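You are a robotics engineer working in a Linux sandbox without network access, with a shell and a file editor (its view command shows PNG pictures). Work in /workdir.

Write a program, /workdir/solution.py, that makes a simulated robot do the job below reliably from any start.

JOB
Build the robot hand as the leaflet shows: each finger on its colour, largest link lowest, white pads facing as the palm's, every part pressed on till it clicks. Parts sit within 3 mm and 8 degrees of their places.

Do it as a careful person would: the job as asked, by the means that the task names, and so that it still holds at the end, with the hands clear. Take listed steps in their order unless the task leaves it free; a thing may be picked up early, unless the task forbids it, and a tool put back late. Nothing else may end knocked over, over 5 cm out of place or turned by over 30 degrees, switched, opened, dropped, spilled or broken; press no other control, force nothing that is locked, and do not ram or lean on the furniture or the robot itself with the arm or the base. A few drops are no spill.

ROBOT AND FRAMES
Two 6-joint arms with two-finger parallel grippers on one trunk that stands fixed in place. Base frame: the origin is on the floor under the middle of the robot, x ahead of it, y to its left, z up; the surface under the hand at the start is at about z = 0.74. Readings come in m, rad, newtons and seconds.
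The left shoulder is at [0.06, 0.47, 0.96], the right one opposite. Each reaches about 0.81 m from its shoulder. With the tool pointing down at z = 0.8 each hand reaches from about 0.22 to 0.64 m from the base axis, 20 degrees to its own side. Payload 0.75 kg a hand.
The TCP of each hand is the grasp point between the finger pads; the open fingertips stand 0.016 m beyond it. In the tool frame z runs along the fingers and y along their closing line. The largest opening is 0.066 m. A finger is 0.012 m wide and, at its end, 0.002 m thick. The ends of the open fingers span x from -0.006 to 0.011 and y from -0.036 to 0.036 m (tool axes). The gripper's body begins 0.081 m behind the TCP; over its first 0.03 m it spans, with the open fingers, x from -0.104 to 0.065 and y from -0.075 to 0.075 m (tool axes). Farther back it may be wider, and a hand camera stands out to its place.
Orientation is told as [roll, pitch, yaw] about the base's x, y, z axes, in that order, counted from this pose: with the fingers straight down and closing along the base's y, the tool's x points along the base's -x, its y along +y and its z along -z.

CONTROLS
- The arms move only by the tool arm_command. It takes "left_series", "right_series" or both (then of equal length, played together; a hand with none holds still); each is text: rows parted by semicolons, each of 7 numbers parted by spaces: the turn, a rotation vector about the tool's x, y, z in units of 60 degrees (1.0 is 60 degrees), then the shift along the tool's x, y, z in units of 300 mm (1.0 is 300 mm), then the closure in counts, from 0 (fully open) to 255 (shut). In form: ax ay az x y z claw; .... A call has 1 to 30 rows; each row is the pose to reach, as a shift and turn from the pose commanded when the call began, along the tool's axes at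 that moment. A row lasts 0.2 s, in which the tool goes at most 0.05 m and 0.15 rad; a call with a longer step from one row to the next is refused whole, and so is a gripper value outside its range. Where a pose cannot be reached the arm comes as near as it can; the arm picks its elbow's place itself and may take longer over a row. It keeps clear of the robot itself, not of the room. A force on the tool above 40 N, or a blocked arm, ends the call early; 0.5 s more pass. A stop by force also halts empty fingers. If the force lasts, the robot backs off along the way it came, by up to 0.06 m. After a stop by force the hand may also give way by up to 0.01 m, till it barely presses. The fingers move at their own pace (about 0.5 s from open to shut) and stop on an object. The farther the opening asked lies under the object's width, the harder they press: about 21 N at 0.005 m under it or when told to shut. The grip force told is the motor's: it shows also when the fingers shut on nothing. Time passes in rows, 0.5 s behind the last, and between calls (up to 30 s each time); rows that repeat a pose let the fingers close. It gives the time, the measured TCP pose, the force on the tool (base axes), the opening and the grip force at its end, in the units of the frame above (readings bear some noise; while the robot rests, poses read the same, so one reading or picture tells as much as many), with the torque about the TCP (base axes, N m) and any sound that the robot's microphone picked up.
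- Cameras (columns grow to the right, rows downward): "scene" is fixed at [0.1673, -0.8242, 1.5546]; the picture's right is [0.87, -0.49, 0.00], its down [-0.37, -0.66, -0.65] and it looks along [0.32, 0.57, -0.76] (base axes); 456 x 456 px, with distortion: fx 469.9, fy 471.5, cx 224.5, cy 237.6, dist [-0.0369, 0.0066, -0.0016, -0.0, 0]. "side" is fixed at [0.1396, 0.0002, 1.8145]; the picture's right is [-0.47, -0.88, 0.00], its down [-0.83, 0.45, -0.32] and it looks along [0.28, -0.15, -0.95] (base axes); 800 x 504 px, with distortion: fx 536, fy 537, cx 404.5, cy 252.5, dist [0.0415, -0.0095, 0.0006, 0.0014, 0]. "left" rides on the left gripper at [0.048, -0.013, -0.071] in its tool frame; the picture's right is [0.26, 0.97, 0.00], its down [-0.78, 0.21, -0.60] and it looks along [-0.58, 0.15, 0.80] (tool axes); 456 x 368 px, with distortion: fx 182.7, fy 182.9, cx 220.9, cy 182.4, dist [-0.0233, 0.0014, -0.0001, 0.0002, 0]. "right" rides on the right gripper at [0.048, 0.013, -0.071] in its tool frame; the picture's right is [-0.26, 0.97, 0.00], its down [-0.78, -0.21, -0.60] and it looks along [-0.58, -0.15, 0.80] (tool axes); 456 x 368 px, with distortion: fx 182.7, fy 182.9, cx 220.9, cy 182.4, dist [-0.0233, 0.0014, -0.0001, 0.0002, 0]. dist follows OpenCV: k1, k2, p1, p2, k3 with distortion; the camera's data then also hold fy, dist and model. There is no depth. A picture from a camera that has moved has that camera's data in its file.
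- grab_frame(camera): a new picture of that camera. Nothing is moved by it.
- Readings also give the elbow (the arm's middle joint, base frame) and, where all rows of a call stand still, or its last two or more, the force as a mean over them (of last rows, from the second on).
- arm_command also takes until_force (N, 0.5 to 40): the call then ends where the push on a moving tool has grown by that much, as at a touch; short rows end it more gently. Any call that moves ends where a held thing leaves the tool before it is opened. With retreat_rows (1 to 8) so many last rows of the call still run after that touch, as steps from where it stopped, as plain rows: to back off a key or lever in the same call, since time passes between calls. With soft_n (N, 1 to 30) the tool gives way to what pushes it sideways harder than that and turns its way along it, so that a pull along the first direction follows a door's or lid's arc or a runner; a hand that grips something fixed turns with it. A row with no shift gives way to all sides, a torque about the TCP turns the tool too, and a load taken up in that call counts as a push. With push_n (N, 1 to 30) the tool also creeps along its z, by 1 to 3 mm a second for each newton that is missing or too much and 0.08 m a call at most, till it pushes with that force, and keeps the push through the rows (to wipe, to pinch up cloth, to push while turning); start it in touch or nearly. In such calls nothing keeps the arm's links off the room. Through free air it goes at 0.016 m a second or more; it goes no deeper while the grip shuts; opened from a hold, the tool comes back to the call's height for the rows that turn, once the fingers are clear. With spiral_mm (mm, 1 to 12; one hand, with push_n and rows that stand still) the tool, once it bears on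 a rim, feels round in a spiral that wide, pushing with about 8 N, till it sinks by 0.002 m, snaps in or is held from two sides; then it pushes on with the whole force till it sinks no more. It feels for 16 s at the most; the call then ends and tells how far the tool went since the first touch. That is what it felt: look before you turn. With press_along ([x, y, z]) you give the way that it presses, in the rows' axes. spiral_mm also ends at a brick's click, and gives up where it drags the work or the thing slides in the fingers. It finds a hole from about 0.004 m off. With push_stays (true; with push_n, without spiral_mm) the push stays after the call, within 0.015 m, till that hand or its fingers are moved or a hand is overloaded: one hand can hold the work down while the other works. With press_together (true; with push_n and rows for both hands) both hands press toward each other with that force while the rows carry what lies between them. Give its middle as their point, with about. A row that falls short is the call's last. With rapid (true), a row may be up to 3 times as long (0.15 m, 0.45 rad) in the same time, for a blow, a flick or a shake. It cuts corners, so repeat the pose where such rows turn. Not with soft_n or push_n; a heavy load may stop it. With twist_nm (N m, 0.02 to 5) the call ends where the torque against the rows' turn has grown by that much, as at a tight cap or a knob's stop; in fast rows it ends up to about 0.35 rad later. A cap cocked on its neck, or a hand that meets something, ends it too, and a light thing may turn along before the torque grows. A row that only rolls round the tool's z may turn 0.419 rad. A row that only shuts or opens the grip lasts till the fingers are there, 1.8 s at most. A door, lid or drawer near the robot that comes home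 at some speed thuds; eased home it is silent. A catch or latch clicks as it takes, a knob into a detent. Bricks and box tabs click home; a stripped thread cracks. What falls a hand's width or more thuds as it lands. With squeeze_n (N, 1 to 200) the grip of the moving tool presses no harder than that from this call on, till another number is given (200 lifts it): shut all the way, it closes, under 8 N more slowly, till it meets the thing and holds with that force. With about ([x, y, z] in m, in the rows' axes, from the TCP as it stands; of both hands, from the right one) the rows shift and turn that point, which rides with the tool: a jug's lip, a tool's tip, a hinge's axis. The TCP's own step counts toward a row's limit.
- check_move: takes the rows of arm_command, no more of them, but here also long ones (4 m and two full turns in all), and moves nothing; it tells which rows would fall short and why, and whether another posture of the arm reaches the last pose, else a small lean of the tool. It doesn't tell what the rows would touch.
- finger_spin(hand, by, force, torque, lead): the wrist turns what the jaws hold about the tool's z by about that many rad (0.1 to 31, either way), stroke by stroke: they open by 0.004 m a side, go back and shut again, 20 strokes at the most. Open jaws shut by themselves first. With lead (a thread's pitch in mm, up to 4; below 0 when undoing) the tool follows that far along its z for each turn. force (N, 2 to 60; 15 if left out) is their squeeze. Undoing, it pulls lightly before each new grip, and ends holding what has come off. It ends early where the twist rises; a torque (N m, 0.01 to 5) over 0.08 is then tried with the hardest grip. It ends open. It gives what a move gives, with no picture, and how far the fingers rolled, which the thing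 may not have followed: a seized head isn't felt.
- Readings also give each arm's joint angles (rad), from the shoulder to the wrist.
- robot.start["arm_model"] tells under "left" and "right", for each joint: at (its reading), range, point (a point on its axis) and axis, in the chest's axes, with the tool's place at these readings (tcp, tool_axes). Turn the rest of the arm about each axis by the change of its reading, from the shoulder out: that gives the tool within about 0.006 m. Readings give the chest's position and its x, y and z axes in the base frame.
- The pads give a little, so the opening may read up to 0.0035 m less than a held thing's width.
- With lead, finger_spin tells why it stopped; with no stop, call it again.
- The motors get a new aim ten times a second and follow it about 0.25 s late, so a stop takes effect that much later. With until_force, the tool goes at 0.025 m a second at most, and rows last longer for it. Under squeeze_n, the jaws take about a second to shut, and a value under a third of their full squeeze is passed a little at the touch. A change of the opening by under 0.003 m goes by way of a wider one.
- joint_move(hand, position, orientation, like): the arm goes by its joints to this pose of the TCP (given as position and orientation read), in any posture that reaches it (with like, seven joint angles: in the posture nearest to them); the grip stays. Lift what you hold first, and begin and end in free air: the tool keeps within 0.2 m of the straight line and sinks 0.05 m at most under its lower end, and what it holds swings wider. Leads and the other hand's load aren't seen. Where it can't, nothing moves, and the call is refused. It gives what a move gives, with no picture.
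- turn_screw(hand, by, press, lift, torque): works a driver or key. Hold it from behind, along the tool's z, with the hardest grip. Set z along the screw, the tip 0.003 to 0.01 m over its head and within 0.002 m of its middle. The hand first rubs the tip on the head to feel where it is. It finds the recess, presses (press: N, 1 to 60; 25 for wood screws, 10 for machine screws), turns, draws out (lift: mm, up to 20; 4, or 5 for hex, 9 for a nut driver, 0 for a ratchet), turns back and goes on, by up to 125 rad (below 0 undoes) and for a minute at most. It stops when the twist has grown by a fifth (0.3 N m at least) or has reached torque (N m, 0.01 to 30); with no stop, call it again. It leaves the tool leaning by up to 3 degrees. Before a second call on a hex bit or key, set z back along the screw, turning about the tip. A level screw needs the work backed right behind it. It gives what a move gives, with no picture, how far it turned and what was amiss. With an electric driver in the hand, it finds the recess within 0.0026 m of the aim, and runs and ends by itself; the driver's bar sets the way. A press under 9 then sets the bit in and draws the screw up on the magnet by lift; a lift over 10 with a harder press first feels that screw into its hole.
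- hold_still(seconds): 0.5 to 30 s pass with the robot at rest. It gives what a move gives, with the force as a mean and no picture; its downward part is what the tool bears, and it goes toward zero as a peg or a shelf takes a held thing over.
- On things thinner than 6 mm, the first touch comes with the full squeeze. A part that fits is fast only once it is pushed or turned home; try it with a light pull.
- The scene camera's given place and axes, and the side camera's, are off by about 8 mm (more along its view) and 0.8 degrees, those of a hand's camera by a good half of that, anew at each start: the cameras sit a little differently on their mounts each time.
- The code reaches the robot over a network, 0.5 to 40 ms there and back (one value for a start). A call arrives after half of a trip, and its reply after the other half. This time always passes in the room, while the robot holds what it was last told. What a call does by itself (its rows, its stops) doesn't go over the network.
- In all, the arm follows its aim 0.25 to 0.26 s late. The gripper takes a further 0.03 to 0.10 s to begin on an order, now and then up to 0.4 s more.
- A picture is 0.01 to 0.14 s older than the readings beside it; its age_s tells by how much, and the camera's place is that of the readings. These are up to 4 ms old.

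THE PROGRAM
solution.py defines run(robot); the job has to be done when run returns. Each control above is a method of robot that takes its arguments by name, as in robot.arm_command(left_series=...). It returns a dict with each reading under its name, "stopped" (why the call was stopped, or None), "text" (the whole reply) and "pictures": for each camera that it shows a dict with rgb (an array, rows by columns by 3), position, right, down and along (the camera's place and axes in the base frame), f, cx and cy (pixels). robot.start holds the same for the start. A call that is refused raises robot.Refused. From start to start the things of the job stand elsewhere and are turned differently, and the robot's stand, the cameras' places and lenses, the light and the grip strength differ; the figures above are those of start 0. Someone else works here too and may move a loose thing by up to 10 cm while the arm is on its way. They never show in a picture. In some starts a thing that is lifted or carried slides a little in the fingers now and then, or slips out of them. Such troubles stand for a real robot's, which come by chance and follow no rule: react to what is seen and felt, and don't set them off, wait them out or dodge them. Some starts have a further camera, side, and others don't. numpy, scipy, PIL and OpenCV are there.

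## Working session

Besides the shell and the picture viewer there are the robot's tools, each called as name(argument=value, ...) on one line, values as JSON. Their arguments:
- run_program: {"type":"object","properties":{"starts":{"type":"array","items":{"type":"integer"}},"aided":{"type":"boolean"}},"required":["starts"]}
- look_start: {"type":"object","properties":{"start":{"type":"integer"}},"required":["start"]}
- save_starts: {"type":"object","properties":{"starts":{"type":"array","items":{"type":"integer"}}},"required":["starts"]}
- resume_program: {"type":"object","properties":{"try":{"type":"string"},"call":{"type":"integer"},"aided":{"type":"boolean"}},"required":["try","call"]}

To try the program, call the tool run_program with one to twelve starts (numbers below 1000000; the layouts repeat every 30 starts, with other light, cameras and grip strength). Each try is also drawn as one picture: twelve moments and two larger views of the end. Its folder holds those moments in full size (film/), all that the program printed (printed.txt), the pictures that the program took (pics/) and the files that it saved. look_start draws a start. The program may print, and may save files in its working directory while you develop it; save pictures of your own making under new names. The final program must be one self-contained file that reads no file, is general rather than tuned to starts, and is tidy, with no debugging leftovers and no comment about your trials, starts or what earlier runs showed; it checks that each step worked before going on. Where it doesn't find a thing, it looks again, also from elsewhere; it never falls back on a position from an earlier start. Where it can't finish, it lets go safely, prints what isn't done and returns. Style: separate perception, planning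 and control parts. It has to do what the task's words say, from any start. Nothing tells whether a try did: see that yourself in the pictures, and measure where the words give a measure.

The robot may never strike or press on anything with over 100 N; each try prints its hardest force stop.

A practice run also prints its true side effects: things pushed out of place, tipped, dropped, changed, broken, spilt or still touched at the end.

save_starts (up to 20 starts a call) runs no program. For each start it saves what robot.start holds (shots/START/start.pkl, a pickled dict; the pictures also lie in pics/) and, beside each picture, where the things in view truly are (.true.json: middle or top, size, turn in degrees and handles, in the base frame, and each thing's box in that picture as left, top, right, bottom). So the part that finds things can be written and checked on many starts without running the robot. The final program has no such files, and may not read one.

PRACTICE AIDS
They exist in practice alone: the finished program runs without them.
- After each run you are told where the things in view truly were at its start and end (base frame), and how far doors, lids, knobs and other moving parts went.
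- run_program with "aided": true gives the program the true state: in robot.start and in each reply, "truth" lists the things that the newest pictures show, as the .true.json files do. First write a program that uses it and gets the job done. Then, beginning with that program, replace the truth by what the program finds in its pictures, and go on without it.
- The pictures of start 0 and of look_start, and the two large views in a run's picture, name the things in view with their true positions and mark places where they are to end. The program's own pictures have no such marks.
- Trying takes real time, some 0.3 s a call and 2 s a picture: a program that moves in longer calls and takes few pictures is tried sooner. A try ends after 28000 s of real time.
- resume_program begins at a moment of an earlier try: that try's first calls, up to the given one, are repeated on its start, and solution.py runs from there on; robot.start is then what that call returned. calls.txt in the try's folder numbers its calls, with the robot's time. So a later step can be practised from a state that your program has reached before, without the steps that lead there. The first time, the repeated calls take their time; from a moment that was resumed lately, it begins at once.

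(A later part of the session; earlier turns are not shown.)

```bash
cd /workdir && cat src/40_planning.py
```

```text
# ======================================================================================================================
# Planning
# ======================================================================================================================

# ---- The arms' kinematics: waist, shoulder, elbow, forearm roll, wrist, hand roll ------------------------------------

SIDES = ("left", "right")
SHOULDERS = {"left": np.array([0.06, 0.47, 0.96]), "right": np.array([0.06, -0.47, 0.96])}
UPPER_ARM, FOREARM, HAND, CRANK = np.hypot(0.3, 0.06), 0.3, 0.2, np.arctan2(0.06, 0.3)
LOWEST = np.array([-2.0, -1.3, 0.55, -2.85, 0.3, -2.85])
HIGHEST = np.array([2.0, 1.2, 2.9, 2.85, 2.08, 2.85])
DOWN = np.diag([-1.0, 1.0, -1.0])


def arm_frames(side, joints):
    """Elbow, wrist, tool pose, and the six joints' axes."""
    waist = turned(Z * joints[0])
    forearm = waist @ turned(Y * (joints[1] + joints[2]))
    rolled = forearm @ turned(Z * joints[3])
    hand = rolled @ turned(Y * joints[4]) @ turned(Z * joints[5])
    elbow = SHOULDERS[side] + UPPER_ARM * (waist @ turned(Y * (joints[1] + CRANK)))[:, 2]
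    wrist = elbow + FOREARM * forearm[:, 2]
    axes = np.array([Z, waist[:, 1], waist[:, 1], forearm[:, 2], rolled[:, 1], hand[:, 2]])
    return elbow, wrist, frame(wrist + HAND * hand[:, 2], hand), axes


def forward(side, joints):
    return arm_frames(side, joints)[2]


def backward(side, poses, longest=0.599):
    """Joint angles for one or many tool poses. What is out of reach comes out with the elbow under its limit."""
    wrist = poses[..., :3, 3] - HAND * poses[..., :3, 2] - SHOULDERS[side]
    reach = np.clip(length(wrist), 0.05, longest)
    waist, slope = np.arctan2(wrist[..., 1], wrist[..., 0]), np.arccos(wrist[..., 2] / length(wrist))
    upper = slope - np.arccos((UPPER_ARM ** 2 + reach ** 2 - FOREARM ** 2) / (2 * UPPER_ARM * reach))
    lower = slope + np.arccos((FOREARM ** 2 + reach ** 2 - UPPER_ARM ** 2) / (2 * FOREARM * reach))
    along = np.stack([np.cos(waist) * np.sin(lower), np.sin(waist) * np.sin(lower), np.cos(lower)], -1)
    across = np.stack([-np.sin(waist), np.cos(waist), 0 * waist], -1)
    hand = np.stack([np.cross(across, along), across, along], -2) @ poses[..., :3, :3]
    return np.stack([waist, upper - CRANK, lower - upper + CRANK, np.arctan2(hand[..., 1, 2], hand[..., 0, 2]),
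                     np.arccos(np.clip(hand[..., 2, 2], -1, 1)), np.arctan2(hand[..., 2, 1], -hand[..., 2, 0])], -1)


def strain(joints):
    """What postures cost: nothing when easy, some when stretched or twisted, infinity beyond the limits."""
    cost = (2 * np.maximum(1 - joints[..., 2], 0) + 2 * np.maximum(0.6 - joints[..., 4], 0)
            + 0.15 * joints[..., 3] ** 2 + 0.03 * joints[..., 5] ** 2)
    return np.where(((joints > LOWEST) & (joints < HIGHEST)).all(-1), cost, np.inf)


@dataclass
class Sighting:
    """The palm's pose in a hand camera's frame at these joint readings. It is surest at the point (palm frame)."""
    side: str
    reading: np.ndarray
    palm: np.ndarray
    point: np.ndarray


def calibrate(sightings, mounts):
    """The zero errors of the arms' joints, the cameras' poses in the tool frames and the palm's pose.

    mounts are the cameras' poses as the jaws told them, which leaves open how they are turned about the jaws' tips.
    """
    spreads = np.tile([0.03, 0.025, 0.025, 0.06, 0.05, 0.07] + [0.001] * 3 + [0.012] * 3, 2)

    def unpack(x):
        arms = dict(zip(SIDES, x[:24].reshape(2, 12)))
        eyes = {side: frame(its[6:9]) @ turned_about(PINCH, its[9:]) @ mounts[side] for side, its in arms.items()}
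        return {side: its[:6] for side, its in arms.items()}, eyes, frame(x[24:27], turned(Z * x[27]))

    def misses(x):
        errors, eyes, palm = unpack(x)
        tools = np.array([forward(its.side, its.reading + errors[its.side]) for its in sightings])
        palms = tools @ [eyes[its.side] @ its.palm for its in sightings]
        return np.concatenate([x[:24] / spreads, [(x[26] - TABLE) / 0.001],
                               ((palms - palm) @ points)[:, :3].ravel() / 0.002,
                               turn_of(palms[:, :3, :3] @ palm[:3, :3].T).ravel() / 0.012,
                               (tools - as_read)[:, :3, 3].ravel() / (0.004 * len(sightings) ** 0.5)])

    points = np.array([[*its.point, 1] for its in sightings])[..., None]
    as_read = np.array([forward(its.side, its.reading) for its in sightings])
    guess = as_read[0] @ mounts[sightings[0].side] @ sightings[0].palm
    start = np.concatenate([np.zeros(24), guess[:2, 3], [TABLE, heading(guess[:3, 0])]])
    return unpack(least_squares(misses, start, loss="soft_l1", f_scale=1.5, x_scale="jac", ftol=1e-4).x)


# ---- Room to move ----------------------------------------------------------------------------------------------------

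OPEN_GAP, ARM_RADIUS, ROOMY = 0.066, 0.045, 0.04


class Obstacles:
    """What the arms keep clear of, as points: the given bodies, the robot's own trunk and the table."""

    def __init__(self, bodies):
        self.points = np.vstack([np.empty((0, 3))] + [apply(pose, shape.cloud) for shape, pose in bodies])
        self.trunk = trunk_shape().cloud[trunk_shape().cloud[:, 0] > 0.1]
        self.trees = KDTree(self.points), KDTree(self.trunk)

    def clearance(self, shape, pose):
        """How far a body is from the points, up to ROOMY."""
        centre = apply(pose, shape.centre)
        local = apply(inverse(pose), np.vstack([tree.data[tree.query_ball_point(centre, shape.radius + ROOMY)]
                                                for tree in self.trees]))
        local = local[((local > shape.corners.min(0) - ROOMY) & (local < shape.corners.max(0) + ROOMY)).all(1)]
        return shape.clearance(local).min(initial=ROOMY)

    def room(self, side, joints, gap):
        """How far the gripper and the forearm are from everything, up to ROOMY."""
        elbow, wrist, tool, _ = arm_frames(side, joints)
        gripper = gripper_shape(round(gap * 1000))
        forearm = self.trees[0].query(np.linspace(elbow, wrist, 9), distance_upper_bound=ARM_RADIUS + ROOMY)[0]
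        return min(self.clearance(gripper, tool), forearm.min() - ARM_RADIUS,
                   apply(tool, gripper.corners)[:, 2].min() - TABLE)


def straight(side, start, goal):
    """The postures that take the tool from one pose to another on a straight line."""
    shift, turn = goal[:3, 3] - start[:3, 3], turn_of(goal[:3, :3] @ start[:3, :3].T)
    shares = np.linspace(0, 1, int(max(length(shift) / 0.008, length(turn) / 0.05)) + 2)[1:]
    return backward(side, np.array([frame(start[:3, 3] + s * shift, turned(s * turn) @ start[:3, :3]) for s in shares]))


def densified(path, step):
    """The same path, with no joint turning by more than the step from one posture to the next."""
    legs = [np.linspace(a, b, int(np.abs(b - a).max() / step) + 2)[1:] for a, b in zip(path, path[1:])]
    return np.vstack([path[0]] + legs)


def rise(side, joints, height):
    """Postures that take the tool straight up to a height; where the wrist can't keep it level, the wrist stays."""
    tool, path = forward(side, joints), [joints]
    for posture in straight(side, tool, raised(tool, max(height - tool[2, 3], 0))):
        if posture[4] < LOWEST[4] or np.abs(posture - path[-1])[3:].max() > 0.15:
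            posture[3:] = path[-1][3:]
        path.append(np.clip(posture, np.minimum(LOWEST, joints), np.maximum(HIGHEST, joints)))


def route(side, start, goal, gap, obstacles, held=None):
    """Postures that lead from one posture to another, over everything between. held: a body in the tool frame."""
    ends = forward(side, start), forward(side, goal)

    def spare(joints):
        tool = forward(side, joints)
        load = ROOMY if held is None else obstacles.clearance(held[0], tool @ held[1])
        return min(obstacles.room(side, joints, gap), load)

    at_ends = spare(start), spare(goal)
    best, best_lack = None, np.inf
    for height in min(end[2, 3] for end in ends) + np.arange(0, 0.34, 0.04):
        path = densified(np.vstack([rise(side, start, height), rise(side, goal, height)[::-1]]), 0.04)
        lack = 0.0
        for joints in path[::2]:
            place = forward(side, joints)[:3, 3]
            wanted = min([0.03] + [at_end - 0.003 + 0.3 * length((place - end[:3, 3])[:2])
                                   for at_end, end in zip(at_ends, ends)])
            lack = max(lack, wanted - spare(joints))
            if lack >= best_lack:
                break
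        if lack < best_lack:
            best, best_lack = path, lack
        if lack <= 0:
            break
    return best


# ---- Places to look from ---------------------------------------------------------------------------------------------

def viewpoints(side, target, distances):
    """All easy postures in which the hand's camera has the target in free sight, with the camera's places."""
    sight = turned(-Y * 12 * DEGREE)[:, 2]
    outward = turned(Z * heading(target - SHOULDERS[side]))
    poses = []
    for lean, sway, spin in itertools.product(range(-30, 61, 15), (-30, 0, 30), range(-135, 136, 45)):
        rotation = (outward @ turned(-Y * lean * DEGREE) @ turned(X * sway * DEGREE) @ turned(Z * spin * DEGREE)
                    @ DOWN @ turned(Y * 12 * DEGREE))
        poses += [frame(target - rotation @ (sight * distance + nominal_eye(side)[:3, 3]), rotation)
                  for distance in distances]
    poses = np.array(poses)
    postures = backward(side, poses)
    easy = strain(postures) < 1.2
    return postures[easy], (poses @ nominal_eye(side))[easy, :3, 3]


def spread_out(postures, count):
    """So many of the postures, as unlike each other as they can be, in the order of their hand roll."""
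    scaled = postures * (2, 2, 1.5, 1.5, 1.5, 0.6)
    chosen = [strain(postures).argmin()]
    while len(chosen) < min(count, len(postures)):
        chosen.append(length(scaled[:, None] - scaled[chosen]).min(1).argmax())
    return sorted(postures[chosen], key=lambda joints: joints[5])


# ---- Grasps and the ways of a part to its seat -----------------------------------------------------------------------

JAW_SPARE, HOVER, PEEP = 0.006, 0.075, 0.036
RELAY_COST, ASKEW_COST, LAST_RESORT = 3.0, 2.0, 10.0


@dataclass(eq=False)
class Grasp:
    """A way to hold a part: the arm, the tool's pose in the part's frame, and the part's width between the jaws."""
    side: str
    tool: np.ndarray
    width: float
    span: float             # what it takes up between the jaws, if they meet it askew
    cost: float
    square: bool            # whether it is fit for pressing the part on

    @property
    def gap(self):
        return min(self.span + 2 * JAW_SPARE, OPEN_GAP)


@dataclass
class Step:
    """Take the part, as if it had the pose source, and bring it to the pose target: its seat, or a spot between."""
    grasp: Grasp
    source: np.ndarray
    target: np.ndarray
    final: bool
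    cost: float


def grasp_on(kind, side, quarters, height, tilt, sway=0, twist=0):
    """The grasp on a pair of a part's faces, at this share of its height. The three angles are in degrees."""
    corners = part_shape(kind, RED).corners
    facing = turned(Z * quarters * np.pi / 2)
    extent = corners @ facing[:, 1]
    pinch = facing[:, 1] * (extent.max() + extent.min()) / 2 + Z * height * kind.height / 1000
    rotation = facing @ turned(Z * twist * DEGREE) @ turned(X * sway * DEGREE) @ turned(Y * tilt * DEGREE) @ DOWN
    square = sway == twist == 0 and abs(tilt) < 55
    cost = ((min(abs(tilt), 60) / 35) ** 2 + (sway / 15) ** 2 + (twist / 20) ** 2 + 0.3 * (height != kind.grips[0])
            + (0 if square else ASKEW_COST))
    return Grasp(side, frame(pinch - rotation @ PINCH, rotation), np.ptp(extent),
                 2 * np.abs((corners - pinch) @ rotation[:, 1]).max(), cost, square)


@functools.cache
def square_grasps(kind):
    ways = itertools.product(SIDES, range(4), kind.grips, (0, 15, -15, 30, -30, 42, -42, 52, -52))
    return [grasp_on(kind, *way) for way in ways]


@functools.cache
def askew_grasps(kind):
    """Grasps that will do to fetch a part out of a tight place, or to turn one that lies."""
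    tilts = [sign * tilt for tilt in (10, 22, 33, 42, 47, 52, 57, 72, 90) for sign in (1, -1)]
    ways = itertools.product(SIDES, range(4), [np.mean(kind.grips)], tilts, (0, 12, -12, 20, -20), (0, 14, -14))
    return [grasp_on(kind, *way) for way in ways]


def grasp_in_hand(planned, kind, held):
    """The grasp that has come of a planned one, the part having this pose in the tool frame."""
    tool = inverse(held)
    pinch = apply(tool, PINCH) * 1000
    square = (planned.square and length(pinch[:2]) < 0.25 * kind.width and abs(tool[2, 1]) < 0.1 and tool[2, 2] < -0.5
              and 0.2 < pinch[2] / kind.height < kind.grips[1] + 0.14)
    return dataclasses.replace(planned, tool=tool, square=square)


def has_slid(planned, actual):
    slide = inverse(planned.tool) @ actual.tool
    return length(apply(slide, PINCH) - PINCH) > 0.005 or length(turn_of(slide[:3, :3])) > 7 * DEGREE


def hovering(grip):
    """The tool's pose over a grip, from which the camera has the part in its picture."""
    return raised(grip, HOVER - 0.035 * max(-grip[2, 0], 0))


def alike(kind, pose):
    """The poses that are as good as this one."""
    turns = (0, 30, 60) if kind is FINGERTIP else (0,)
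    return np.array([pose @ frame(rotation=turned(Z * turn * DEGREE)) for turn in turns])


class Stances:
    """What it costs to hold a part at each of some poses with each grasp. Clearance is checked only when it matters.

    Without obstacles, all are free.
    """

    def __init__(self, grasps, poses, obstacles=None, lift=HOVER):
        self.grasps, self.poses, self.obstacles, self.lift = grasps, poses, obstacles, lift
        self.costs = np.zeros((len(grasps), len(poses)))
        self.checked = np.full(self.costs.shape, obstacles is None)
        for side in {grasp.side for grasp in grasps if obstacles}:
            its = [i for i, grasp in enumerate(grasps) if grasp.side == side]
            tools = poses @ np.array([grasps[i].tool for i in its])[:, None]
            self.costs[its] = np.maximum(strain(backward(side, tools)), strain(backward(side, raised(tools, lift))))

    def charged(self, surcharge=lambda grasp: 0):
        """Adds what the grasps themselves cost."""
        self.costs += [[grasp.cost + surcharge(grasp)] for grasp in self.grasps]
        return self

    def holds(self, grasp, pose):
        """Whether the cost of this grasp at this pose (both by number) is final already; it is afterwards."""
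        if self.checked[grasp, pose]:
            return True
        self.checked[grasp, pose] = True
        side, tool, gap = self.grasps[grasp].side, self.poses[pose] @ self.grasps[grasp].tool, self.grasps[grasp].gap
        room = ROOMY
        for height in (0, 0.02, 0.045, self.lift):
            room = min(room, self.obstacles.room(side, backward(side, raised(tool, height)), gap))
            if room < -0.001:
                self.costs[grasp, pose] = np.inf
                return False
        self.costs[grasp, pose] += 2.5 * max(1 - room / 0.011, 0) ** 2 + LAST_RESORT * (room < 0.002)
        return False

    def cheapest(self, count):
        """So many of the cheapest grasps that have room, with their costs."""
        while True:
            best = [(grasp, self.costs[grasp].argmin()) for grasp in np.argsort(self.costs.min(1))[:count]]
            best = [which for which in best if np.isfinite(self.costs[which])]
            if all([self.holds(*which) for which in best]):
                return [(self.grasps[grasp], self.costs[grasp, pose]) for grasp, pose in best]


def best_step(sources, seats, spots=None, again=None):
    """The first step of the cheapest way to a seat, or None.

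    With spots the way leads over one of them, where the part is taken up as again tells. Without again, the spot is
    one that is near to the seat.
    """
    while True:
        taking = sources.costs.min(1)[:, None]
        if spots is None:
            totals = taking + seats.costs
        elif again is None:
            totals = taking + spots.costs + 10 * length((spots.poses - seats.poses[0])[:, :2, 3]) + LAST_RESORT
        else:
            onward = again.costs + (seats.costs.min(1) + [grasp.cost for grasp in seats.grasps])[:, None]
            totals = taking + spots.costs + onward.min(0) + RELAY_COST
        if not np.isfinite(totals).any():
            return None
        grasp, target = np.unravel_index(totals.argmin(), totals.shape)
        source = sources.costs[grasp].argmin()
        needs = [(sources, grasp, source), (spots or seats, grasp, target)]
        if again is not None:
            second = onward[:, target].argmin()
            needs += [(seats, second, seats.costs[second].argmin()), (again, second, target)]
        if all(stances.holds(*which) for stances, *which in needs):
            return Step(sources.grasps[grasp], sources.poses[source], (spots or seats).poses[target], spots is None,
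                        totals[grasp, target])


def free_spots(bench, part, rotation):
    """Poses in which the part, turned like this but for its heading, could rest well apart from everything else."""
    places = np.mgrid[0.23:0.56:0.04, -0.36:0.37:0.04, TABLE:TABLE + 1].reshape(3, -1).T
    places = places[bench.on_table(places, 0.045)]
    others = Obstacles(bench.bodies()).trees[0]
    gaps = np.min([others.query(places + Z * height)[0] for height in (0.01, 0.04)], axis=0)
    places = places[gaps >= min(0.048, np.sort(gaps)[-10])]
    poses = [resting(part.kind, turned(Z * turn) @ rotation, np.zeros(2)) for turn in np.arange(12) * np.pi / 6]
    return np.array([frame(place * (1, 1, 0)) @ pose for place in places for pose in poses])


def plan(bench, part, seat, surcharge, held=None, later=None):
    """The next step on the part's way to its seat, or None.

    surcharge gives an extra cost for a grasp; held is the grasp that holds the part already. With later, the
    obstacles at the time when its turn comes, the step only brings it to a spot from which it can be taken then.
    """
    now, built, squares = Obstacles(bench.bodies(but=part)), Obstacles(bench.fixtures), square_grasps(part.kind)
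    poses, seats = alike(part.kind, part.pose), Stances(squares, alike(part.kind, seat), built, PEEP)

    def relays(sources, rotation, onward):
        places = free_spots(bench, part, rotation)
        spots = Stances(sources.grasps, places, now)
        again = spots if sources.grasps is squares and not later else Stances(squares, places, later or now)
        return best_step(sources, onward, spots, again) or best_step(sources, onward, spots)

    def options():
        """Ever more roundabout steps, each with the cost under which no further one need be sought."""
        sources = Stances([held], poses) if held else Stances(squares, poses, now).charged(surcharge)
        if not later and (not held or held.square):
            yield best_step(sources, Stances([held], seats.poses, built, PEEP) if held else seats), RELAY_COST
        yield relays(sources, RESTS[0], seats), LAST_RESORT
        if not held:
            grasps = Stances(askew_grasps(part.kind), poses, now).charged(surcharge).cheapest(24)
            sources = Stances([grasp for grasp, _ in grasps], poses, now).charged(surcharge)
            yield relays(sources, RESTS[0], seats), np.inf
        if held or not part.upright:
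            rotation = DOWN @ held.tool[:3, :3].T if held else part.pose[:3, :3]
            yield relays(sources, rotation, Stances(squares, seats.poses)), np.inf

    best = None
    for step, enough in options():
        best = min(filter(None, (best, step)), key=lambda option: option.cost, default=None)
        if best and best.cost < enough:
            break
    return best


def obstacles_at_turn_of(bench, part):
    """The obstacles as they will be, at the worst, when this part's turn comes."""
    layer = LAYERS.index(part.kind)
    built = [(part_shape(kind, colour), seat_of(bench.palm, colour, kind)) for kind in LAYERS[:layer + 1]
             for colour in bench.open_seats(kind) if (kind, colour) != (part.kind, part.colour)]
    waiting = [other.body for other in bench.loose if other is not part and LAYERS.index(other.kind) > layer]
    return Obstacles(bench.fixtures + built + waiting)


def taking_cost(part, obstacles, grasps):
    """What the easiest of these ways to take the part costs."""
    cheapest = Stances(grasps, alike(part.kind, part.pose), obstacles).charged().cheapest(1)
    return cheapest[0][1] if cheapest else np.inf


# ---- Feeling for the peg ---------------------------------------------------------------------------------------------

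def next_aim(seen, tried):
    """Where the peg is likeliest to be caught, given where it was seen and the places where it was missed."""
    places = seen + np.mgrid[-0.006:0.0061:0.0005, -0.006:0.0061:0.0005, 0:1].reshape(3, -1).T
    odds = 1 / (1 + (length(places - seen) / 0.002) ** 2) ** 2.5

    def caught(offsets):
        return 1 / (1 + (length(offsets[..., :2]) / 0.0019) ** 8)

    for place in tried:
        odds *= 1 - 0.95 * caught(places - place)
    return places[(caught(places[:, None] - places) @ odds).argmax()]
```

run_program(starts=[0,1,2,3], aided=true)

```text
start 0: the program ran to its end; ended at 820 s after 415 calls; force stops 0; side effects: none; picture: runs/018_start0/film.png
truly, at the start (base frame, m): red knuckle middle [0.316, -0.108, 0.768], turned 91.0 degrees; red long link middle [0.409, -0.369, 0.763], turned -165.0 degrees; red short link middle [0.322, -0.478, 0.758], turned -147.0 degrees; fingertip middle [0.375, 0.035, 0.755], turned -175.0 degrees; green knuckle middle [0.507, 0.212, 0.768], turned 69.0 degrees; green long link middle [0.268, -0.248, 0.763], turned -65.0 degrees; green short link middle [0.555, 0.082, 0.758], turned -100.0 degrees; fingertip middle [0.336, -0.565, 0.755], turned -128.0 degrees; blue knuckle middle [0.492, -0.323, 0.768], turned 162.0 degrees; blue long link middle [0.573, -0.105, 0.763], turned -73.0 degrees; blue short link middle [0.365, 0.08, 0.758], turned -134.0 degrees; fingertip middle [0.25, -0.129, 0.755], turned 157.0 degrees; yellow knuckle middle [0.452, 0.055, 0.768], turned -32.0 degrees; yellow long link middle [0.502, -0.517, 0.763], turned 13.0 degrees; yellow short link middle [0.26, -0.078, 0.758], turned 88.0 degrees; fingertip middle [0.546, -0.014, 0.755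], turned -15.0 degrees
truly, at the end (base frame, m): red knuckle middle [0.427, -0.108, 0.864], turned -90.0 degrees; red long link middle [0.427, -0.108, 0.905], turned -90.0 degrees; red short link middle [0.424, -0.108, 0.935], turned -90.0 degrees; fingertip middle [0.425, -0.16, 0.957], turned 97.0 degrees; green knuckle middle [0.427, -0.16, 0.864], turned -90.0 degrees; green long link middle [0.427, -0.16, 0.904], turned -91.0 degrees; green short link middle [0.424, -0.16, 0.935], turned -90.0 degrees; fingertip middle [0.425, -0.212, 0.957], turned -89.0 degrees; blue knuckle middle [0.427, -0.212, 0.864], turned -90.0 degrees; blue long link middle [0.428, -0.212, 0.905], turned -91.0 degrees; blue short link middle [0.424, -0.212, 0.935], turned -90.0 degrees; fingertip middle [0.425, -0.268, 0.914], turned -175.0 degrees; yellow knuckle middle [0.427, -0.268, 0.82], turned -91.0 degrees; yellow long link middle [0.427, -0.268, 0.861], turned -91.0 degrees; yellow short link middle [0.424, -0.268, 0.892], turned -91.0 degrees; fingertip middle [0.425, -0.108, 0.957], turned -72.0 degrees
The hand is built.

start 1: the program ran to its end; ended at 1088 s after 539 calls; force stops 0; side effects: none; picture: runs/018_start1/film.png
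truly, at the start (base frame, m): red knuckle middle [0.351, -0.22, 0.768], turned -40.0 degrees; red long link middle [0.561, -0.144, 0.763], turned 87.0 degrees; red short link middle [0.295, -0.356, 0.758], turned 49.0 degrees; fingertip middle [0.392, 0.329, 0.755], turned -152.0 degrees; green knuckle middle [0.402, -0.002, 0.768], turned 23.0 degrees; green long link middle [0.617, -0.384, 0.763], turned -112.0 degrees; green short link middle [0.405, 0.072, 0.758], turned 21.0 degrees; fingertip middle [0.471, -0.201, 0.755], turned 155.0 degrees; blue knuckle middle [0.37, -0.388, 0.768], turned 157.0 degrees; blue long link middle [0.49, -0.436, 0.763], turned 70.0 degrees; blue short link middle [0.321, -0.115, 0.758], turned 121.0 degrees; fingertip middle [0.569, -0.093, 0.755], turned -87.0 degrees; yellow knuckle middle [0.501, 0.14, 0.768], turned -164.0 degrees; yellow long link middle [0.439, -0.328, 0.763], turned -36.0 degrees; yellow short link middle [0.623, -0.124, 0.758], turned 146.0 degrees; fingertip middle [0.332, -0.014, 0.755], turned 36.0 degrees
truly, at the end (base frame, m): red knuckle middle [0.477, -0.008, 0.864], turned -90.0 degrees; red long link middle [0.477, -0.008, 0.905], turned -90.0 degrees; red short link middle [0.474, -0.009, 0.935], turned -90.0 degrees; fingertip middle [0.476, -0.062, 0.957], turned 13.0 degrees; green knuckle middle [0.478, -0.061, 0.864], turned -91.0 degrees; green long link middle [0.478, -0.061, 0.905], turned -91.0 degrees; green short link middle [0.474, -0.062, 0.935], turned -89.0 degrees; fingertip middle [0.471, -0.201, 0.755], turned 155.0 degrees; blue knuckle middle [0.478, -0.112, 0.864], turned -90.0 degrees; blue long link middle [0.478, -0.111, 0.905], turned -90.0 degrees; blue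 short link middle [0.475, -0.11, 0.935], turned -89.0 degrees; fingertip middle [0.476, -0.11, 0.958], turned 180.0 degrees; yellow knuckle middle [0.477, -0.168, 0.821], turned -90.0 degrees; yellow long link middle [0.477, -0.168, 0.861], turned -90.0 degrees; yellow short link middle [0.474, -0.168, 0.892], turned -90.0 degrees; fingertip middle [0.475, -0.168, 0.914], turned 54.0 degrees
^^^^^^^^^^^^
  File "solution.py", line 1759, in plan
    return plan(self.bench, part, seat_of(self.bench.palm, colour, part.kind), surcharge, held, later)
  File "solution.py", line 1338, in plan
    for step, enough in options():
                        ~~~~~~~^^
  File "solution.py", line 1331, in options
    sources = Stances([grasp for grasp, _ in grasps], poses, now).charged(surcharge)
  File "solution.py", line 1242, in charged
    self.costs += [[grasp.cost + surcharge(grasp)] for grasp in self.grasps]
ValueError: operands could not be broadcast together with shapes (0,3) (0,) (0,3)

start 2: the program ran to its end; ended at 1119 s after 559 calls; force stops 0; side effects: none; picture: runs/018_start2/film.png
truly, at the start (base frame, m): red knuckle middle [0.583, -0.237, 0.768], turned -70.0 degrees; red long link middle [0.314, -0.233, 0.763], turned 16.0 degrees; red short link middle [0.566, -0.3, 0.758], turned 100.0 degrees; fingertip middle [0.349, 0.044, 0.755], turned 129.0 degrees; green knuckle middle [0.481, 0.172, 0.768], turned -56.0 degrees; green long link middle [0.39, -0.303, 0.763], turned 130.0 degrees; green short link middle [0.379, -0.095, 0.758], turned 113.0 degrees; fingertip middle [0.425, -0.467, 0.755], turned -65.0 degrees; blue knuckle middle [0.371, -0.246, 0.768], turned -100.0 degrees; blue long link middle [0.326, -0.047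, 0.763], turned 77.0 degrees; blue short link middle [0.591, -0.02, 0.758], turned -56.0 degrees; fingertip middle [0.382, 0.396, 0.755], turned 140.0 degrees; yellow knuckle middle [0.474, 0.303, 0.768], turned 141.0 degrees; yellow long link middle [0.306, -0.342, 0.763], turned 172.0 degrees; yellow short link middle [0.539, 0.174, 0.758], turned -166.0 degrees; fingertip middle [0.58, 0.095, 0.755], turned 94.0 degrees
truly, at the end (base frame, m): red knuckle middle [0.478, 0.042, 0.863], turned -90.0 degrees; red long link middle [0.478, 0.042, 0.904], turned -89.0 degrees; red short link middle [0.474, 0.042, 0.935], turned -90.0 degrees; fingertip middle [0.475, -0.062, 0.957], turned 84.0 degrees; green knuckle middle [0.478, -0.01, 0.864], turned -90.0 degrees; green long link middle [0.478, -0.01, 0.905], turned -89.0 degrees; green short link middle [0.474, -0.01, 0.935], turned -89.0 degrees; fingertip middle [0.479, -0.117, 0.915], turned -7.0 degrees; blue knuckle middle [0.477, -0.062, 0.863], turned -89.0 degrees; blue long link middle [0.477, -0.062, 0.904], turned -90.0 degrees; blue short link middle [0.474, -0.062, 0.935], turned -89.0 degrees; fingertip middle [0.475, -0.01, 0.957], turned 14.0 degrees; yellow knuckle middle [0.478, -0.118, 0.821], turned -90.0 degrees; yellow long link middle [0.48, -0.117, 0.862], turned -90.0 degrees; yellow short link middle [0.477, -0.117, 0.893], turned -90.0 degrees; fingertip middle [0.475, 0.042, 0.957], turned 160.0 degrees
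The hand is built.

start 3: the program ran to its end; ended at 995 s after 497 calls; force stops 0; side effects: none; picture: runs/018_start3/film.png
truly, at the start (base frame, m): red knuckle middle [0.458, -0.285, 0.768], turned -16.0 degrees; red long link middle [0.4, -0.397, 0.763], turned -86.0 degrees; red short link middle [0.309, -0.237, 0.758], turned 1.0 degrees; fingertip middle [0.61, 0.235, 0.755], turned -86.0 degrees; green knuckle middle [0.347, -0.001, 0.768], turned 115.0 degrees; green long link middle [0.37, -0.241, 0.763], turned 36.0 degrees; green short link middle [0.397, 0.349, 0.758], turned 18.0 degrees; fingertip middle [0.554, -0.135, 0.755], turned -43.0 degrees; blue knuckle middle [0.478, -0.22, 0.768], turned 9.0 degrees; blue long link middle [0.489, -0.164, 0.763], turned -173.0 degrees; blue short link middle [0.331, 0.142, 0.758], turned -150.0 degrees; fingertip middle [0.626, -0.014, 0.755], turned 164.0 degrees; yellow knuckle middle [0.514, 0.462, 0.768], turned -5.0 degrees; yellow long link middle [0.518, -0.37, 0.763], turned 134.0 degrees; yellow short link middle [0.508, 0.201, 0.758], turned 9.0 degrees; fingertip middle [0.366, -0.081, 0.755], turned -29.0 degrees
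truly, at the end (base frame, m): red knuckle middle [0.478, 0.042, 0.864], turned -89.0 degrees; red long link middle [0.478, 0.042, 0.905], turned -89.0 degrees; red short link middle [0.475, 0.041, 0.935], turned -91.0 degrees; fingertip middle [0.476, 0.041, 0.957], turned -84.0 degrees; green knuckle middle [0.478, -0.01, 0.864], turned -90.0 degrees; green long link middle [0.48, -0.01, 0.905], turned -90.0 degrees; green short link middle [0.477, -0.01, 0.935], turned -91.0 degrees; fingertip middle [0.479, -0.01, 0.957], turned -78.0 degrees; blue knuckle middle [0.478, -0.062, 0.864], turned -89.0 degrees; blue long link middle [0.478, -0.062, 0.905], turned -91.0 degrees; blue short link middle [0.474, -0.062, 0.935], turned -90.0 degrees; fingertip middle [0.474, -0.119, 0.914], turned 85.0 degrees; yellow knuckle middle [0.477, -0.118, 0.821], turned -90.0 degrees; yellow long link middle [0.477, -0.118, 0.862], turned -90.0 degrees; yellow short link middle [0.473, -0.119, 0.892], turned -90.0 degrees; fingertip middle [0.475, -0.061, 0.957], turned 125.0 degrees
The hand is built.
```

```bash
cd /workdir && for s in 0 1 2 3; do echo == $s; grep -E "STEP|MISHAP|retry|replanned|room|doubt|studied|gone|calibrated|END" runs/018_start$s/log.txt | cut -c1-170 | awk '{ $1=""; $3=""; print }' | cut -c1-135; done
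```

```text
== 0
 103.9  p17 calibrated r n8 med 0.9 max 1.7 [ 0.4 -0.2 -0.1 -1.1 2.3 1.3] l n6 med 0.7 max 1.5 [-1.5 0.3 -0.6 3.6 1.2 2.2] [ 418.6 -160
 103.9  p17 calibrated r n9 med 0.9 max 1.7 [ 0.4 -0.2 -0. -1.1 2.3 1.3] l n8 med 1.0 max 1.9 [-1.5 0.3 -0.6 3.6 1.2 2.1] [ 418.5 -161.
 165.7  p23 STEP yellow knuckle right final cost 2.3 face 90 tilt -30 h 35 [446.5 56. 767.9] upright [ 0. -90. -90. -90.]
 192.3  p25 STEP blue knuckle right final cost -0.6 face -180 tilt -0 h 27 [ 486. -323.7 768.1] upright [ 0. -90. -71.3 -90. ]
 223.1  p27 doubt green knuckle False True 0.99
 234.8  p29 studied green knuckle [505.7 210.3 767.7] True [ 0. -80. -80. -80.]
 247.9  p30 STEP green knuckle left relay cost 2.5 face -90 tilt -0 h 27 [506. 211.9 767.4] upright [ 0. -90. -62.2 -90. ]
 277.5  p32 STEP green knuckle right final cost -0.6 face -180 tilt -0 h 27 [269. -0. 766.7] upright [ 0. -90. -90. -90.]
 302.7  p34 STEP red knuckle right final cost -0.4 face 0 tilt -0 h 27 [ 309.9 -108.6 767.7] upright [ 0. -90. -65.7 -90. ]
 328.7  p35 calibrated r n13 med 1.1 max 1.7 [ 0.4 -0.3 0. -1.1 2.3 1.3] l n8 med 0.9 max 1.9 [-1.6 0.3 -0.6 3.6 1.2 2.1] [ 418.1 -161.
 335.0  p36 STEP yellow long link right final cost -0.5 face 0 tilt -0 h 21 [ 495.6 -517.1 762.9] upright [ 0. -90. -56.2 -90. ]
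 363.0  p38 STEP blue long link right final cost 0.0 face 90 tilt -15 h 21 [ 566.9 -105.1 763.8] upright [ 0. -90. -90. -90.]
 373.7  p39 replanned (True, np.float64(0.06898497242113104))
 412.3  p41 STEP green long link right final cost -0.4 face -180 tilt -0 h 21 [ 261.3 -248.9 762.9] upright [ 0. -90. -82.8 -90. ]
 443.1  p43 STEP red long link right final cost -0.3 face 90 tilt -0 h 21 [ 401.4 -369.7 762.5] upright [ 0. -90. -74.4 -90. ]
 477.1  p44 calibrated r n18 med 0.9 max 1.9 [ 0.4 -0.3 0. -1.1 2.3 1.3] l n8 med 0.9 max 1.9 [-1.6 0.3 -0.6 3.6 1.2 2.1] [ 417.8 -161.
 483.6  p45 doubt yellow short link False True 0.95
 491.7  p47 studied yellow short link [252.5 -75.3 755.8] True [ 0. -21. -10.1 -28.3]
 502.9  p48 STEP yellow short link right final cost -0.5 face 0 tilt -0 h 14 [253.8 -79.4 756.9] upright [ 0. -36.3 -17.9 -52.8]
 538.6  p50 doubt blue short link False True 0.82
 547.2  p52 studied blue short link [360.4 79.3 758.2] True [ 0. -43.4 -32.6 -24.5]
 552.9  p53 STEP blue short link right final cost 0.6 face -180 tilt -15 h 19 [359.1 79.4 757.8] upright [ 0. -72.1 -27.2 -39.1]
 585.4  p55 STEP green short link left relay cost 3.3 face 90 tilt -15 h 14 [552.4 80.6 756.8] upright [ 0. -73.9 -67.9 -80.1]
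 611.4  p57 STEP green short link right final cost -0.6 face -180 tilt -0 h 14 [308.7 -42.7 757.3] upright [ 0. -73.5 -49.9 -64.2]
 641.1  p59 STEP red short link right final cost -0.3 face -180 tilt -0 h 14 [ 315.1 -477.8 757.8] upright [ 0. -43.3 -21. -32.5]
 666.6  p60 calibrated r n22 med 0.9 max 2.0 [ 0.4 -0.2 0. -1.1 2.3 1.4] l n8 med 0.9 max 1.9 [-1.6 0.3 -0.5 3.6 1.2 2.1] [ 417.5 -161.
 672.9  p61 STEP fingertip right final cost -0.5 face -180 tilt -0 h 12 [ 243.4 -130.1 754.1] upright [0. 0. 0. 0.]
 703.9  p63 STEP fingertip right final cost -0.3 face 90 tilt -0 h 12 [ 327.9 -564.7 754.9] upright [0. 0. 0. 0.]
 742.7  p65 STEP fingertip right final cost -0.0 face 0 tilt -15 h 16 [369. 34.3 753.9] upright [0. 0. 0. 0.]
 782.3  p68 STEP fingertip left final cost 3.1 face 0 tilt -42 h 16 [543.3 -16.2 755.3] upright [0. 0. 0. 0.]
 815.0  p69 calibrated r n24 med 0.9 max 2.0 [ 0.4 -0.2 0. -1.1 2.3 1.4] l n8 med 0.9 max 1.9 [-1.6 0.3 -0.5 3.6 1.2 2.1] [ 417.4 -161.
 820.1  p69 END cpu 188
== 1
 123.4  p17 calibrated l n9 med 0.7 max 2.0 [ 0.2 0. -0.5 0.8 0.8 -1.9] r n8 med 0.8 max 1.3 [-0.3 0. -0.3 1.5 -1.3 -0.3] [478.4 -57.3 
 123.4  p17 calibrated l n9 med 0.7 max 2.0 [ 0.2 0. -0.5 0.8 0.8 -1.9] r n8 med 0.8 max 1.3 [-0.3 0. -0.3 1.5 -1.3 -0.3] [478.4 -57.3 
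 123.4  p17 room fingertip [572.9 -89.1 755. ] inf 9.87
 184.2  p21 room red long link [ 567.4 -139.5 763.5] 2.77 27.57
 198.4  p22 STEP red long link right relay cost 4.4 face 0 tilt -15 h 21 [ 565.5 -139.6 763.4] upright [ 0. -90. -72. -90.]
 218.4  p23 room fingertip [572.1 -86.2 755. ] inf 12.86
 229.3  p24 STEP fingertip right relay cost 8.1 face 0 tilt -22 h 14 [574.5 -88.4 754.9] ASKEW [0.0, 0.98, 0.21] upright [0. 0. 0. 0.]
 262.1  p26 STEP yellow knuckle left relay cost 2.7 face 90 tilt -0 h 27 [503.7 142.3 768.1] upright [ 0. -90. -90. -90.]
 286.9  p28 STEP yellow knuckle right final cost -0.3 face -180 tilt -15 h 27 [312.3 81.7 768.5] upright [ 0. -90. -90. -90.]
 319.2  p30 STEP blue knuckle right final cost -0.2 face -90 tilt 15 h 27 [ 375.9 -385.1 768.9] upright [ 0. -90. -80.6 -90. ]
 360.7  p32 STEP green knuckle left final cost 1.7 face -180 tilt 42 h 27 [406.1 0.5 768.1] upright [ 0. -90. -70.2 -90. ]
 402.9  p34 STEP red knuckle right final cost 0.5 face 0 tilt 30 h 27 [ 355.4 -218.1 768.1] upright [ 0. -90. -78.4 -90. ]
 426.1  p35 calibrated l n10 med 0.7 max 2.1 [ 0.2 -0. -0.4 0.8 0.8 -1.9] r n11 med 0.7 max 1.5 [-0.2 0. -0.3 1.6 -1.3 -0.3] [478.3 -57
 434.5  p36 STEP yellow long link right final cost -0.4 face 0 tilt -0 h 21 [ 444.6 -325.5 762.6] upright [ 0. -90. -80.5 -90. ]
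 461.4  p38 STEP blue long link right final cost -0.2 face -90 tilt 15 h 21 [ 496.3 -432.9 762.6] upright [ 0. -90. -51.9 -90. ]
 495.3  p40 STEP green long link right final cost 0.2 face -180 tilt -15 h 21 [ 623.2 -379.3 764. ] upright [ 0. -90. -86.7 -90. ]
 517.7  p42 retry 1.15 [ 0.8 -1.4 1.2]
 541.5  p43 STEP red long link right final cost 0.6 face 0 tilt 30 h 21 [ 512.2 -359. 764. ] upright [ 0. -90. -72.7 -90. ]
 571.1  p44 calibrated l n10 med 0.7 max 2.1 [ 0.2 -0. -0.4 0.8 0.8 -1.9] r n15 med 0.9 max 2.1 [-0.2 -0. -0.2 1.6 -1.3 -0.3] [478.3 -5
 580.2  p45 STEP yellow short link right relay cost 3.7 face 90 tilt 30 h 14 [ 626.9 -118.8 757.7] upright [ 0. -71.6 -49.2 -65.6]
 596.4  p46 replanned (False, np.float64(3.803925474975534))
 610.9  p48 STEP yellow short link right final cost -0.6 face -180 tilt -0 h 14 [ 310.7 -239.5 758. ] upright [ 0. -71.7 -48.9 -64.1]
 644.6  p50 STEP blue short link right final cost -0.2 face 0 tilt 15 h 14 [ 324.2 -112.2 757.7] upright [ 0. -61.3 -51.2 -68.2]
 660.5  p51 replanned (True, np.float64(0.4484854613281172))
 674.2  p53 retry 4.00 [ 1.5 -0.5 4. ]
 684.1  p54 retry 4.00 [-1. -1.5 4. ]
 694.6  p55 retry 4.00 [0.5 0.5 4. ]
 709.8  p56 retry 4.00 [ 1.5 -2.4 4. ]
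 719.6  p57 retry 4.00 [1.5 0.1 4. ]
 731.7  p58 retry 4.00 [-2. 1.6 4. ]
 756.5  p59 replanned (False, np.float64(3.6763879166500937))
 773.7  p61 STEP blue short link right final cost -0.3 face 90 tilt -15 h 14 [ 548.9 -354.6 758.5] upright [ 0. -68.6 -66.9 -77.4]
 810.8  p63 STEP green short link left final cost 2.0 face -180 tilt 42 h 14 [408.8 74.4 757.7] upright [ 0. -59.4 -37.3 -71.9]
 852.7  p65 STEP red short link right final cost 0.9 face 0 tilt 30 h 14 [ 300.8 -354.2 757.6] upright [ 0. -71.2 -50.8 -60.9]
 877.6  p67 retry -1.46 [ 0.3 1.1 -1.5]
 890.1  p68 retry -0.01 [ 1. -0.5 -0. ]
 908.1  p69 retry -0.08 [-1.5 0.5 -0.1]
 922.1  p70 retry 0.53 [0.1 2. 0.5]
 933.8  p71 retry 0.69 [-0.9 -2. 0.7]
 953.0  p71 calibrated l n10 med 0.6 max 2.1 [ 0.2 -0. -0.4 0.8 0.8 -1.9] r n17 med 0.7 max 2.0 [-0.2 -0. -0.2 1.6 -1.3 -0.3] [478.5 -5
 970.0  p72 STEP fingertip right final cost -0.5 face -180 tilt -0 h 12 [335.8 -11.7 755.1] upright [0. 0. 0. 0.]
 1005.4  p74 gone fingertip [ 474.9 -194.2 755. ] 11.46
 1005.4  p74 STEP fingertip right final cost 0.0 face 90 tilt -15 h 16 [ 549.3 -279. 754.7] upright [0. 0. 0. 0.]
 1043.5  p77 STEP fingertip left final cost 1.7 face -180 tilt 42 h 16 [393.5 332.2 754.5] upright [0. 0. 0. 0.]
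 1088.3  p81 END cpu 272
== 2
 124.2  p17 calibrated l n4 med 1.2 max 2.5 [-1.7 -0.4 0.6 2.5 -3.5 4.7] r n8 med 1.3 max 1.7 [-0.6 0.4 -0.6 -0.7 1.5 1.1] [478.5 -15.2
 124.2  p17 calibrated l n9 med 1.8 max 2.2 [-1.5 -0.1 0.2 2.3 -3.4 5. ] r n8 med 1.3 max 1.7 [-0.7 0.3 -0.6 -0.7 1.4 0.9] [479.3 -16. 
 190.4  p25 room blue short link [596. -28.4 758. ] inf 10.24
 197.6  p26 STEP blue short link right relay cost 9.0 face -256 tilt -33 h 17 [594.8 -28.9 758.6] ASKEW [-0.95, -0.24, 0.21] upright [ 
 215.8  p27 replanned (False, np.float64(4.1924334286187115))
 219.8  p28 gone green knuckle [487.2 168.9 768.5] 9.26
 235.0  p29 STEP yellow knuckle left relay cost 3.4 face -90 tilt 30 h 27 [481.6 297.9 764.8] upright [ 0. -90. -33.2 -90. ]
 253.7  p30 gone green long link [ 389.8 -307. 763.5] 16.14
 253.7  p30 replanned (False, np.float64(3.251304087812651))
 266.9  p31 gone blue short link [311.3 121.8 758. ] 39.00
 281.4  p32 STEP yellow knuckle right final cost -0.6 face -180 tilt -0 h 27 [ 311.8 -122. 766.7] upright [ 0. -90. -90. -90.]
 317.4  p34 STEP blue knuckle right final cost -0.0 face 90 tilt -15 h 27 [ 372.7 -250.2 767.7] upright [ 0. -90. -90. -90.]
 353.4  p36 STEP green knuckle left final cost 1.6 face 0 tilt -30 h 35 [490.5 163.9 766.8] upright [ 0. -90. -90. -90.]
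 363.8  p37 replanned (True, np.float64(0.5901541399744289))
 379.4  p39 retry 2.71 [-0.4 3.8 2.7]
 401.1  p40 STEP red knuckle right final cost 1.5 face -180 tilt -30 h 27 [ 584.1 -245.2 767.4] upright [ 0. -90. -90. -90.]
 426.7  p41 calibrated l n12 med 1.6 max 3.1 [-1.6 0. -0. 2.4 -3.4 4.9] r n11 med 0.8 max 1.7 [-0.8 0.2 -0.4 -0.7 1.4 0.9] [479.7 -17.3
 432.6  p42 STEP yellow long link right final cost -0.2 face -180 tilt -0 h 21 [ 306.8 -347.3 762.6] upright [ 0. -90. -77. -90.]
 466.3  p44 STEP blue long link right final cost 0.1 face 90 tilt -15 h 21 [329.9 -51.5 762.5] upright [ 0. -83. -43. -83.]
 472.3  p44 MISHAP the jaws did not meet the part's width
 485.1  p45 gone blue long link [329.9 -51.5 762.5] 27.06
 502.8  p47 studied blue long link [ 328.1 -121.9 764.5] True [ 0. -80. -65.2 -80. ]
 516.9  p48 STEP blue long link right final cost 0.2 face 0 tilt 15 h 21 [ 330.3 -118.1 762.7] upright [ 0. -90. -51.4 -90. ]
 554.4  p50 STEP green long link right final cost 0.6 face 0 tilt 30 h 21 [ 390.8 -308.8 763.5] upright [ 0. -90. -47.1 -90. ]
 593.9  p52 STEP red long link right final cost 1.3 face 0 tilt 42 h 21 [ 315.5 -238.8 762.4] upright [ 0. -90. -61.8 -90. ]
 625.2  p53 calibrated l n12 med 1.6 max 3.1 [-1.6 0. -0. 2.4 -3.4 4.9] r n15 med 0.9 max 1.7 [-0.8 0.1 -0.3 -0.7 1.4 1. ] [479.2 -17.7
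 634.9  p54 STEP yellow short link left relay cost 2.9 face 90 tilt -15 h 14 [546.7 164.6 757.1] upright [ 0. -71.2 -59. -62.9]
 646.8  p55 replanned (False, np.float64(3.7202786714510974))
 663.6  p57 STEP yellow short link right final cost -0.3 face -180 tilt -15 h 14 [353.2 -42.4 756.6] upright [ 0. -73.6 -47.5 -63.3]
 691.0  p59 STEP blue short link right final cost 0.4 face 90 tilt -30 h 14 [311.4 124.2 758.9] upright [ 0. -24.3 -53.6 -35. ]
 713.6  p61 retry 2.13 [-2.8 0.3 2. ]
 736.9  p62 STEP green short link right final cost 0.7 face 0 tilt 30 h 14 [ 382.1 -101.6 757.7] upright [ 0. -69.5 -52.5 -68. ]
 776.3  p64 STEP red short link right final cost 2.1 face -180 tilt -42 h 19 [ 566.5 -311.2 758.1] upright [ 0. -82.7 -51.2 -62.4]
 792.8  p65 replanned (False, np.float64(4.563181884943307))
 815.5  p67 STEP red short link left final cost 0.7 face 0 tilt -30 h 14 [ 311. -119.6 757.5] upright [ 0. -62.6 -49.1 -79.2]
 827.6  p68 replanned (False, np.float64(4.297938282010568))
 846.6  p70 STEP red short link left final cost 0.6 face 0 tilt -30 h 14 [ 312.2 -132.3 757.8] upright [ 0. -63.9 -45.5 -76. ]
 857.5  p71 replanned (False, np.float64(4.195571402798031))
 862.6  p72 replanned (False, np.float64(4.356682832663308))
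 885.6  p74 STEP red short link left final cost 0.6 face -90 tilt 30 h 14 [468.8 282.9 756.9] upright [ 0. -70.6 -45.6 -73.1]
 909.8  p76 retry 4.00 [-0. 0. 4.]
 925.1  p76 calibrated l n16 med 1.5 max 3.0 [-1.6 -0. 0. 2.4 -3.4 4.8] r n18 med 0.8 max 1.8 [-0.7 0.1 -0.3 -0.6 1.4 1. ] [478.7 -17.2
 936.2  p77 STEP fingertip right final cost -0.1 face 90 tilt -0 h 12 [ 423.1 -473.1 754.5] upright [0. 0. 0. 0.]
 959.7  p79 retry 0.18 [-0.1 0.4 0.2]
 983.1  p80 STEP fingertip right final cost 0.5 face 90 tilt -15 h 12 [353.9 39.7 754. ] upright [0. 0. 0. 0.]
 1019.8  p82 STEP fingertip left final cost 1.2 face -180 tilt 30 h 16 [392.9 392.3 754.1] upright [0. 0. 0. 0.]
 1059.8  p85 STEP fingertip left final cost 1.7 face 90 tilt -30 h 16 [586.4 87.9 755.6] upright [0. 0. 0. 0.]
 1086.7  p87 retry 2.95 [-3.3 -0.5 2.6]
 1099.3  p88 retry 3.27 [-3.1 -1.5 2.9]
 1114.6  p88 calibrated l n19 med 1.6 max 3.7 [-1.7 0. 0. 2.4 -3.4 4.7] r n20 med 1.0 max 2.4 [-0.7 0.1 -0.4 -0.6 1.4 1.1] [478.6 -16.5
 1119.5  p88 END cpu 228
== 3
 127.1  p17 calibrated l n5 med 1.3 max 3.3 [ 1.4 -0.6 0.2 -4. -2.6 -0.5] r n7 med 0.8 max 1.7 [-2. -0.4 0.2 3.4 -1.1 -0.9] [487. -13.4
 127.1  p17 calibrated l n9 med 1.8 max 4.2 [ 1.3 -0.4 -0. -3.9 -2.5 -0.9] r n8 med 1.0 max 1.7 [-1.9 -0.6 0.4 3.5 -1.1 -1.1] [485.2 -1
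 127.1  p17 gone fingertip [377.5 -81.9 755. ] 10.38
 127.1  p17 gone fingertip [374.7 -79.4 755. ] 4.76
 127.1  p17 gone blue long link [ 498.9 -165.6 763.5] 18.75
 191.8  p26 room fingertip [637.6 -19. 755. ] inf 6.19
 201.3  p27 doubt fingertip False False 0.47
 216.9  p29 studied fingertip [638.8 -18.7 754.9] True [0. 0. 0. 0.]
 216.9  p29 room fingertip [638.8 -18.7 754.9] inf 20.58
 222.8  p30 STEP fingertip right relay cost 6.9 face 0 tilt -47 h 14 [638.9 -18.5 756.2] upright [0. 0. 0. 0.]
 253.8  p32 STEP yellow knuckle left relay cost 3.4 face 90 tilt -0 h 27 [524.1 460.7 769.3] upright [ 0. -90. -90. -90.]
 282.3  p34 STEP yellow knuckle right final cost 0.3 face -180 tilt -30 h 27 [399.1 77.6 768. ] upright [ 0. -90. -90. -90.]
 315.6  p36 STEP blue knuckle right final cost -0.1 face 90 tilt -15 h 27 [ 484.6 -222.7 769.1] upright [ 0. -90. -66.4 -90. ]
 351.6  p38 STEP green knuckle right relay cost 3.6 face 0 tilt -0 h 27 [358.2 -1.2 767.6] upright [ 0. -90. -61.3 -90. ]
 373.1  p40 STEP green knuckle right final cost 0.4 face 0 tilt 30 h 27 [ 349.8 -319.9 768.4] upright [ 0. -90. -57.9 -90. ]
 405.3  p42 STEP red knuckle right final cost 1.4 face 0 tilt 42 h 27 [ 464.3 -288.1 768.8] upright [ 0. -90. -79.4 -90. ]
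 433.4  p43 calibrated l n9 med 1.8 max 4.3 [ 1.3 -0.4 0. -3.9 -2.5 -0.9] r n12 med 0.8 max 2.3 [-1.9 -0.5 0.3 3.5 -1.1 -1.1] [485.2 -1
 439.7  p44 STEP yellow long link right final cost -0.3 face -180 tilt -15 h 21 [ 524.5 -375.5 763.8] upright [ 0. -90. -74.2 -90. ]
 466.4  p46 STEP blue long link right relay cost 3.8 face -90 tilt -15 h 27 [ 497.3 -165.9 762.9] upright [ 0. -90. -30. -90.]
 478.1  p47 replanned (False, np.float64(3.7267682449553243))
 488.6  p49 STEP blue long link right final cost 0.1 face -90 tilt 15 h 21 [ 515.3 -278.4 762.6] upright [ 0. -90. -47.9 -90. ]
 503.1  p50 replanned (True, np.float64(0.4895010065760812))
 534.0  p52 STEP green long link right final cost 1.3 face -90 tilt 30 h 27 [ 376.6 -243.3 762.7] upright [ 0. -90. -26.2 -90. ]
 578.8  p54 STEP red long link right final cost 1.6 face 0 tilt 42 h 21 [ 404.5 -398.2 763. ] upright [ 0. -90. -77.9 -90. ]
 608.4  p55 calibrated l n9 med 1.9 max 4.3 [ 1.3 -0.5 0.1 -3.9 -2.5 -0.9] r n17 med 0.6 max 2.1 [-1.9 -0.6 0.3 3.5 -1.1 -1.2] [485.3 -
 618.1  p56 STEP yellow short link left relay cost 2.7 face 0 tilt -0 h 14 [520.5 198.8 757.9] upright [ 0. -57.4 -30.6 -77.2]
 645.1  p58 STEP yellow short link right final cost -0.3 face -180 tilt -15 h 14 [351.1 44. 756.8] upright [ 0. -74.4 -25.5 -63.7]
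 675.2  p60 STEP blue short link right final cost 1.3 face 0 tilt 30 h 14 [343.7 141.8 757.7] upright [ 0. -69. -49.6 -43.9]
 715.8  p62 STEP green short link left final cost 1.7 face -90 tilt 42 h 14 [407.8 346.1 757.9] upright [ 0. -38.5 -30.6 -51.9]
 751.7  p64 STEP red short link right final cost 1.7 face 0 tilt 42 h 14 [ 316.5 -237.9 757.6] upright [ 0. -73.9 -50.4 -70.1]
 776.8  p66 retry -0.64 [-0. 0.1 -0.6]
 793.5  p66 calibrated l n10 med 1.8 max 4.4 [ 1.3 -0.4 0. -4. -2.5 -0.9] r n20 med 0.6 max 2.1 [-1.9 -0.5 0.3 3.5 -1.1 -1.2] [485.3 -1
 822.9  p72 STEP fingertip right final cost -0.1 face 90 tilt -15 h 16 [311.6 -78. 754.4] upright [0. 0. 0. 0.]
 863.2  p74 STEP fingertip right final cost 0.7 face 0 tilt 30 h 16 [376.5 -81.7 754.5] upright [0. 0. 0. 0.]
 908.5  p77 STEP fingertip right final cost 0.9 face 90 tilt -30 h 16 [ 562.7 -137. 755.8] upright [0. 0. 0. 0.]
 947.7  p79 STEP fingertip left final cost 0.6 face 0 tilt -30 h 16 [622. 230.1 756.5] upright [0. 0. 0. 0.]
 970.4  p81 retry 1.73 [-1.2 1.1 1.5]
 989.9  p81 calibrated l n10 med 1.8 max 4.4 [ 1.3 -0.4 0. -4. -2.5 -0.9] r n21 med 0.6 max 2.1 [-1.9 -0.5 0.3 3.5 -1.1 -1.2] [485.3 -1
 994.5  p81 END cpu 180
```

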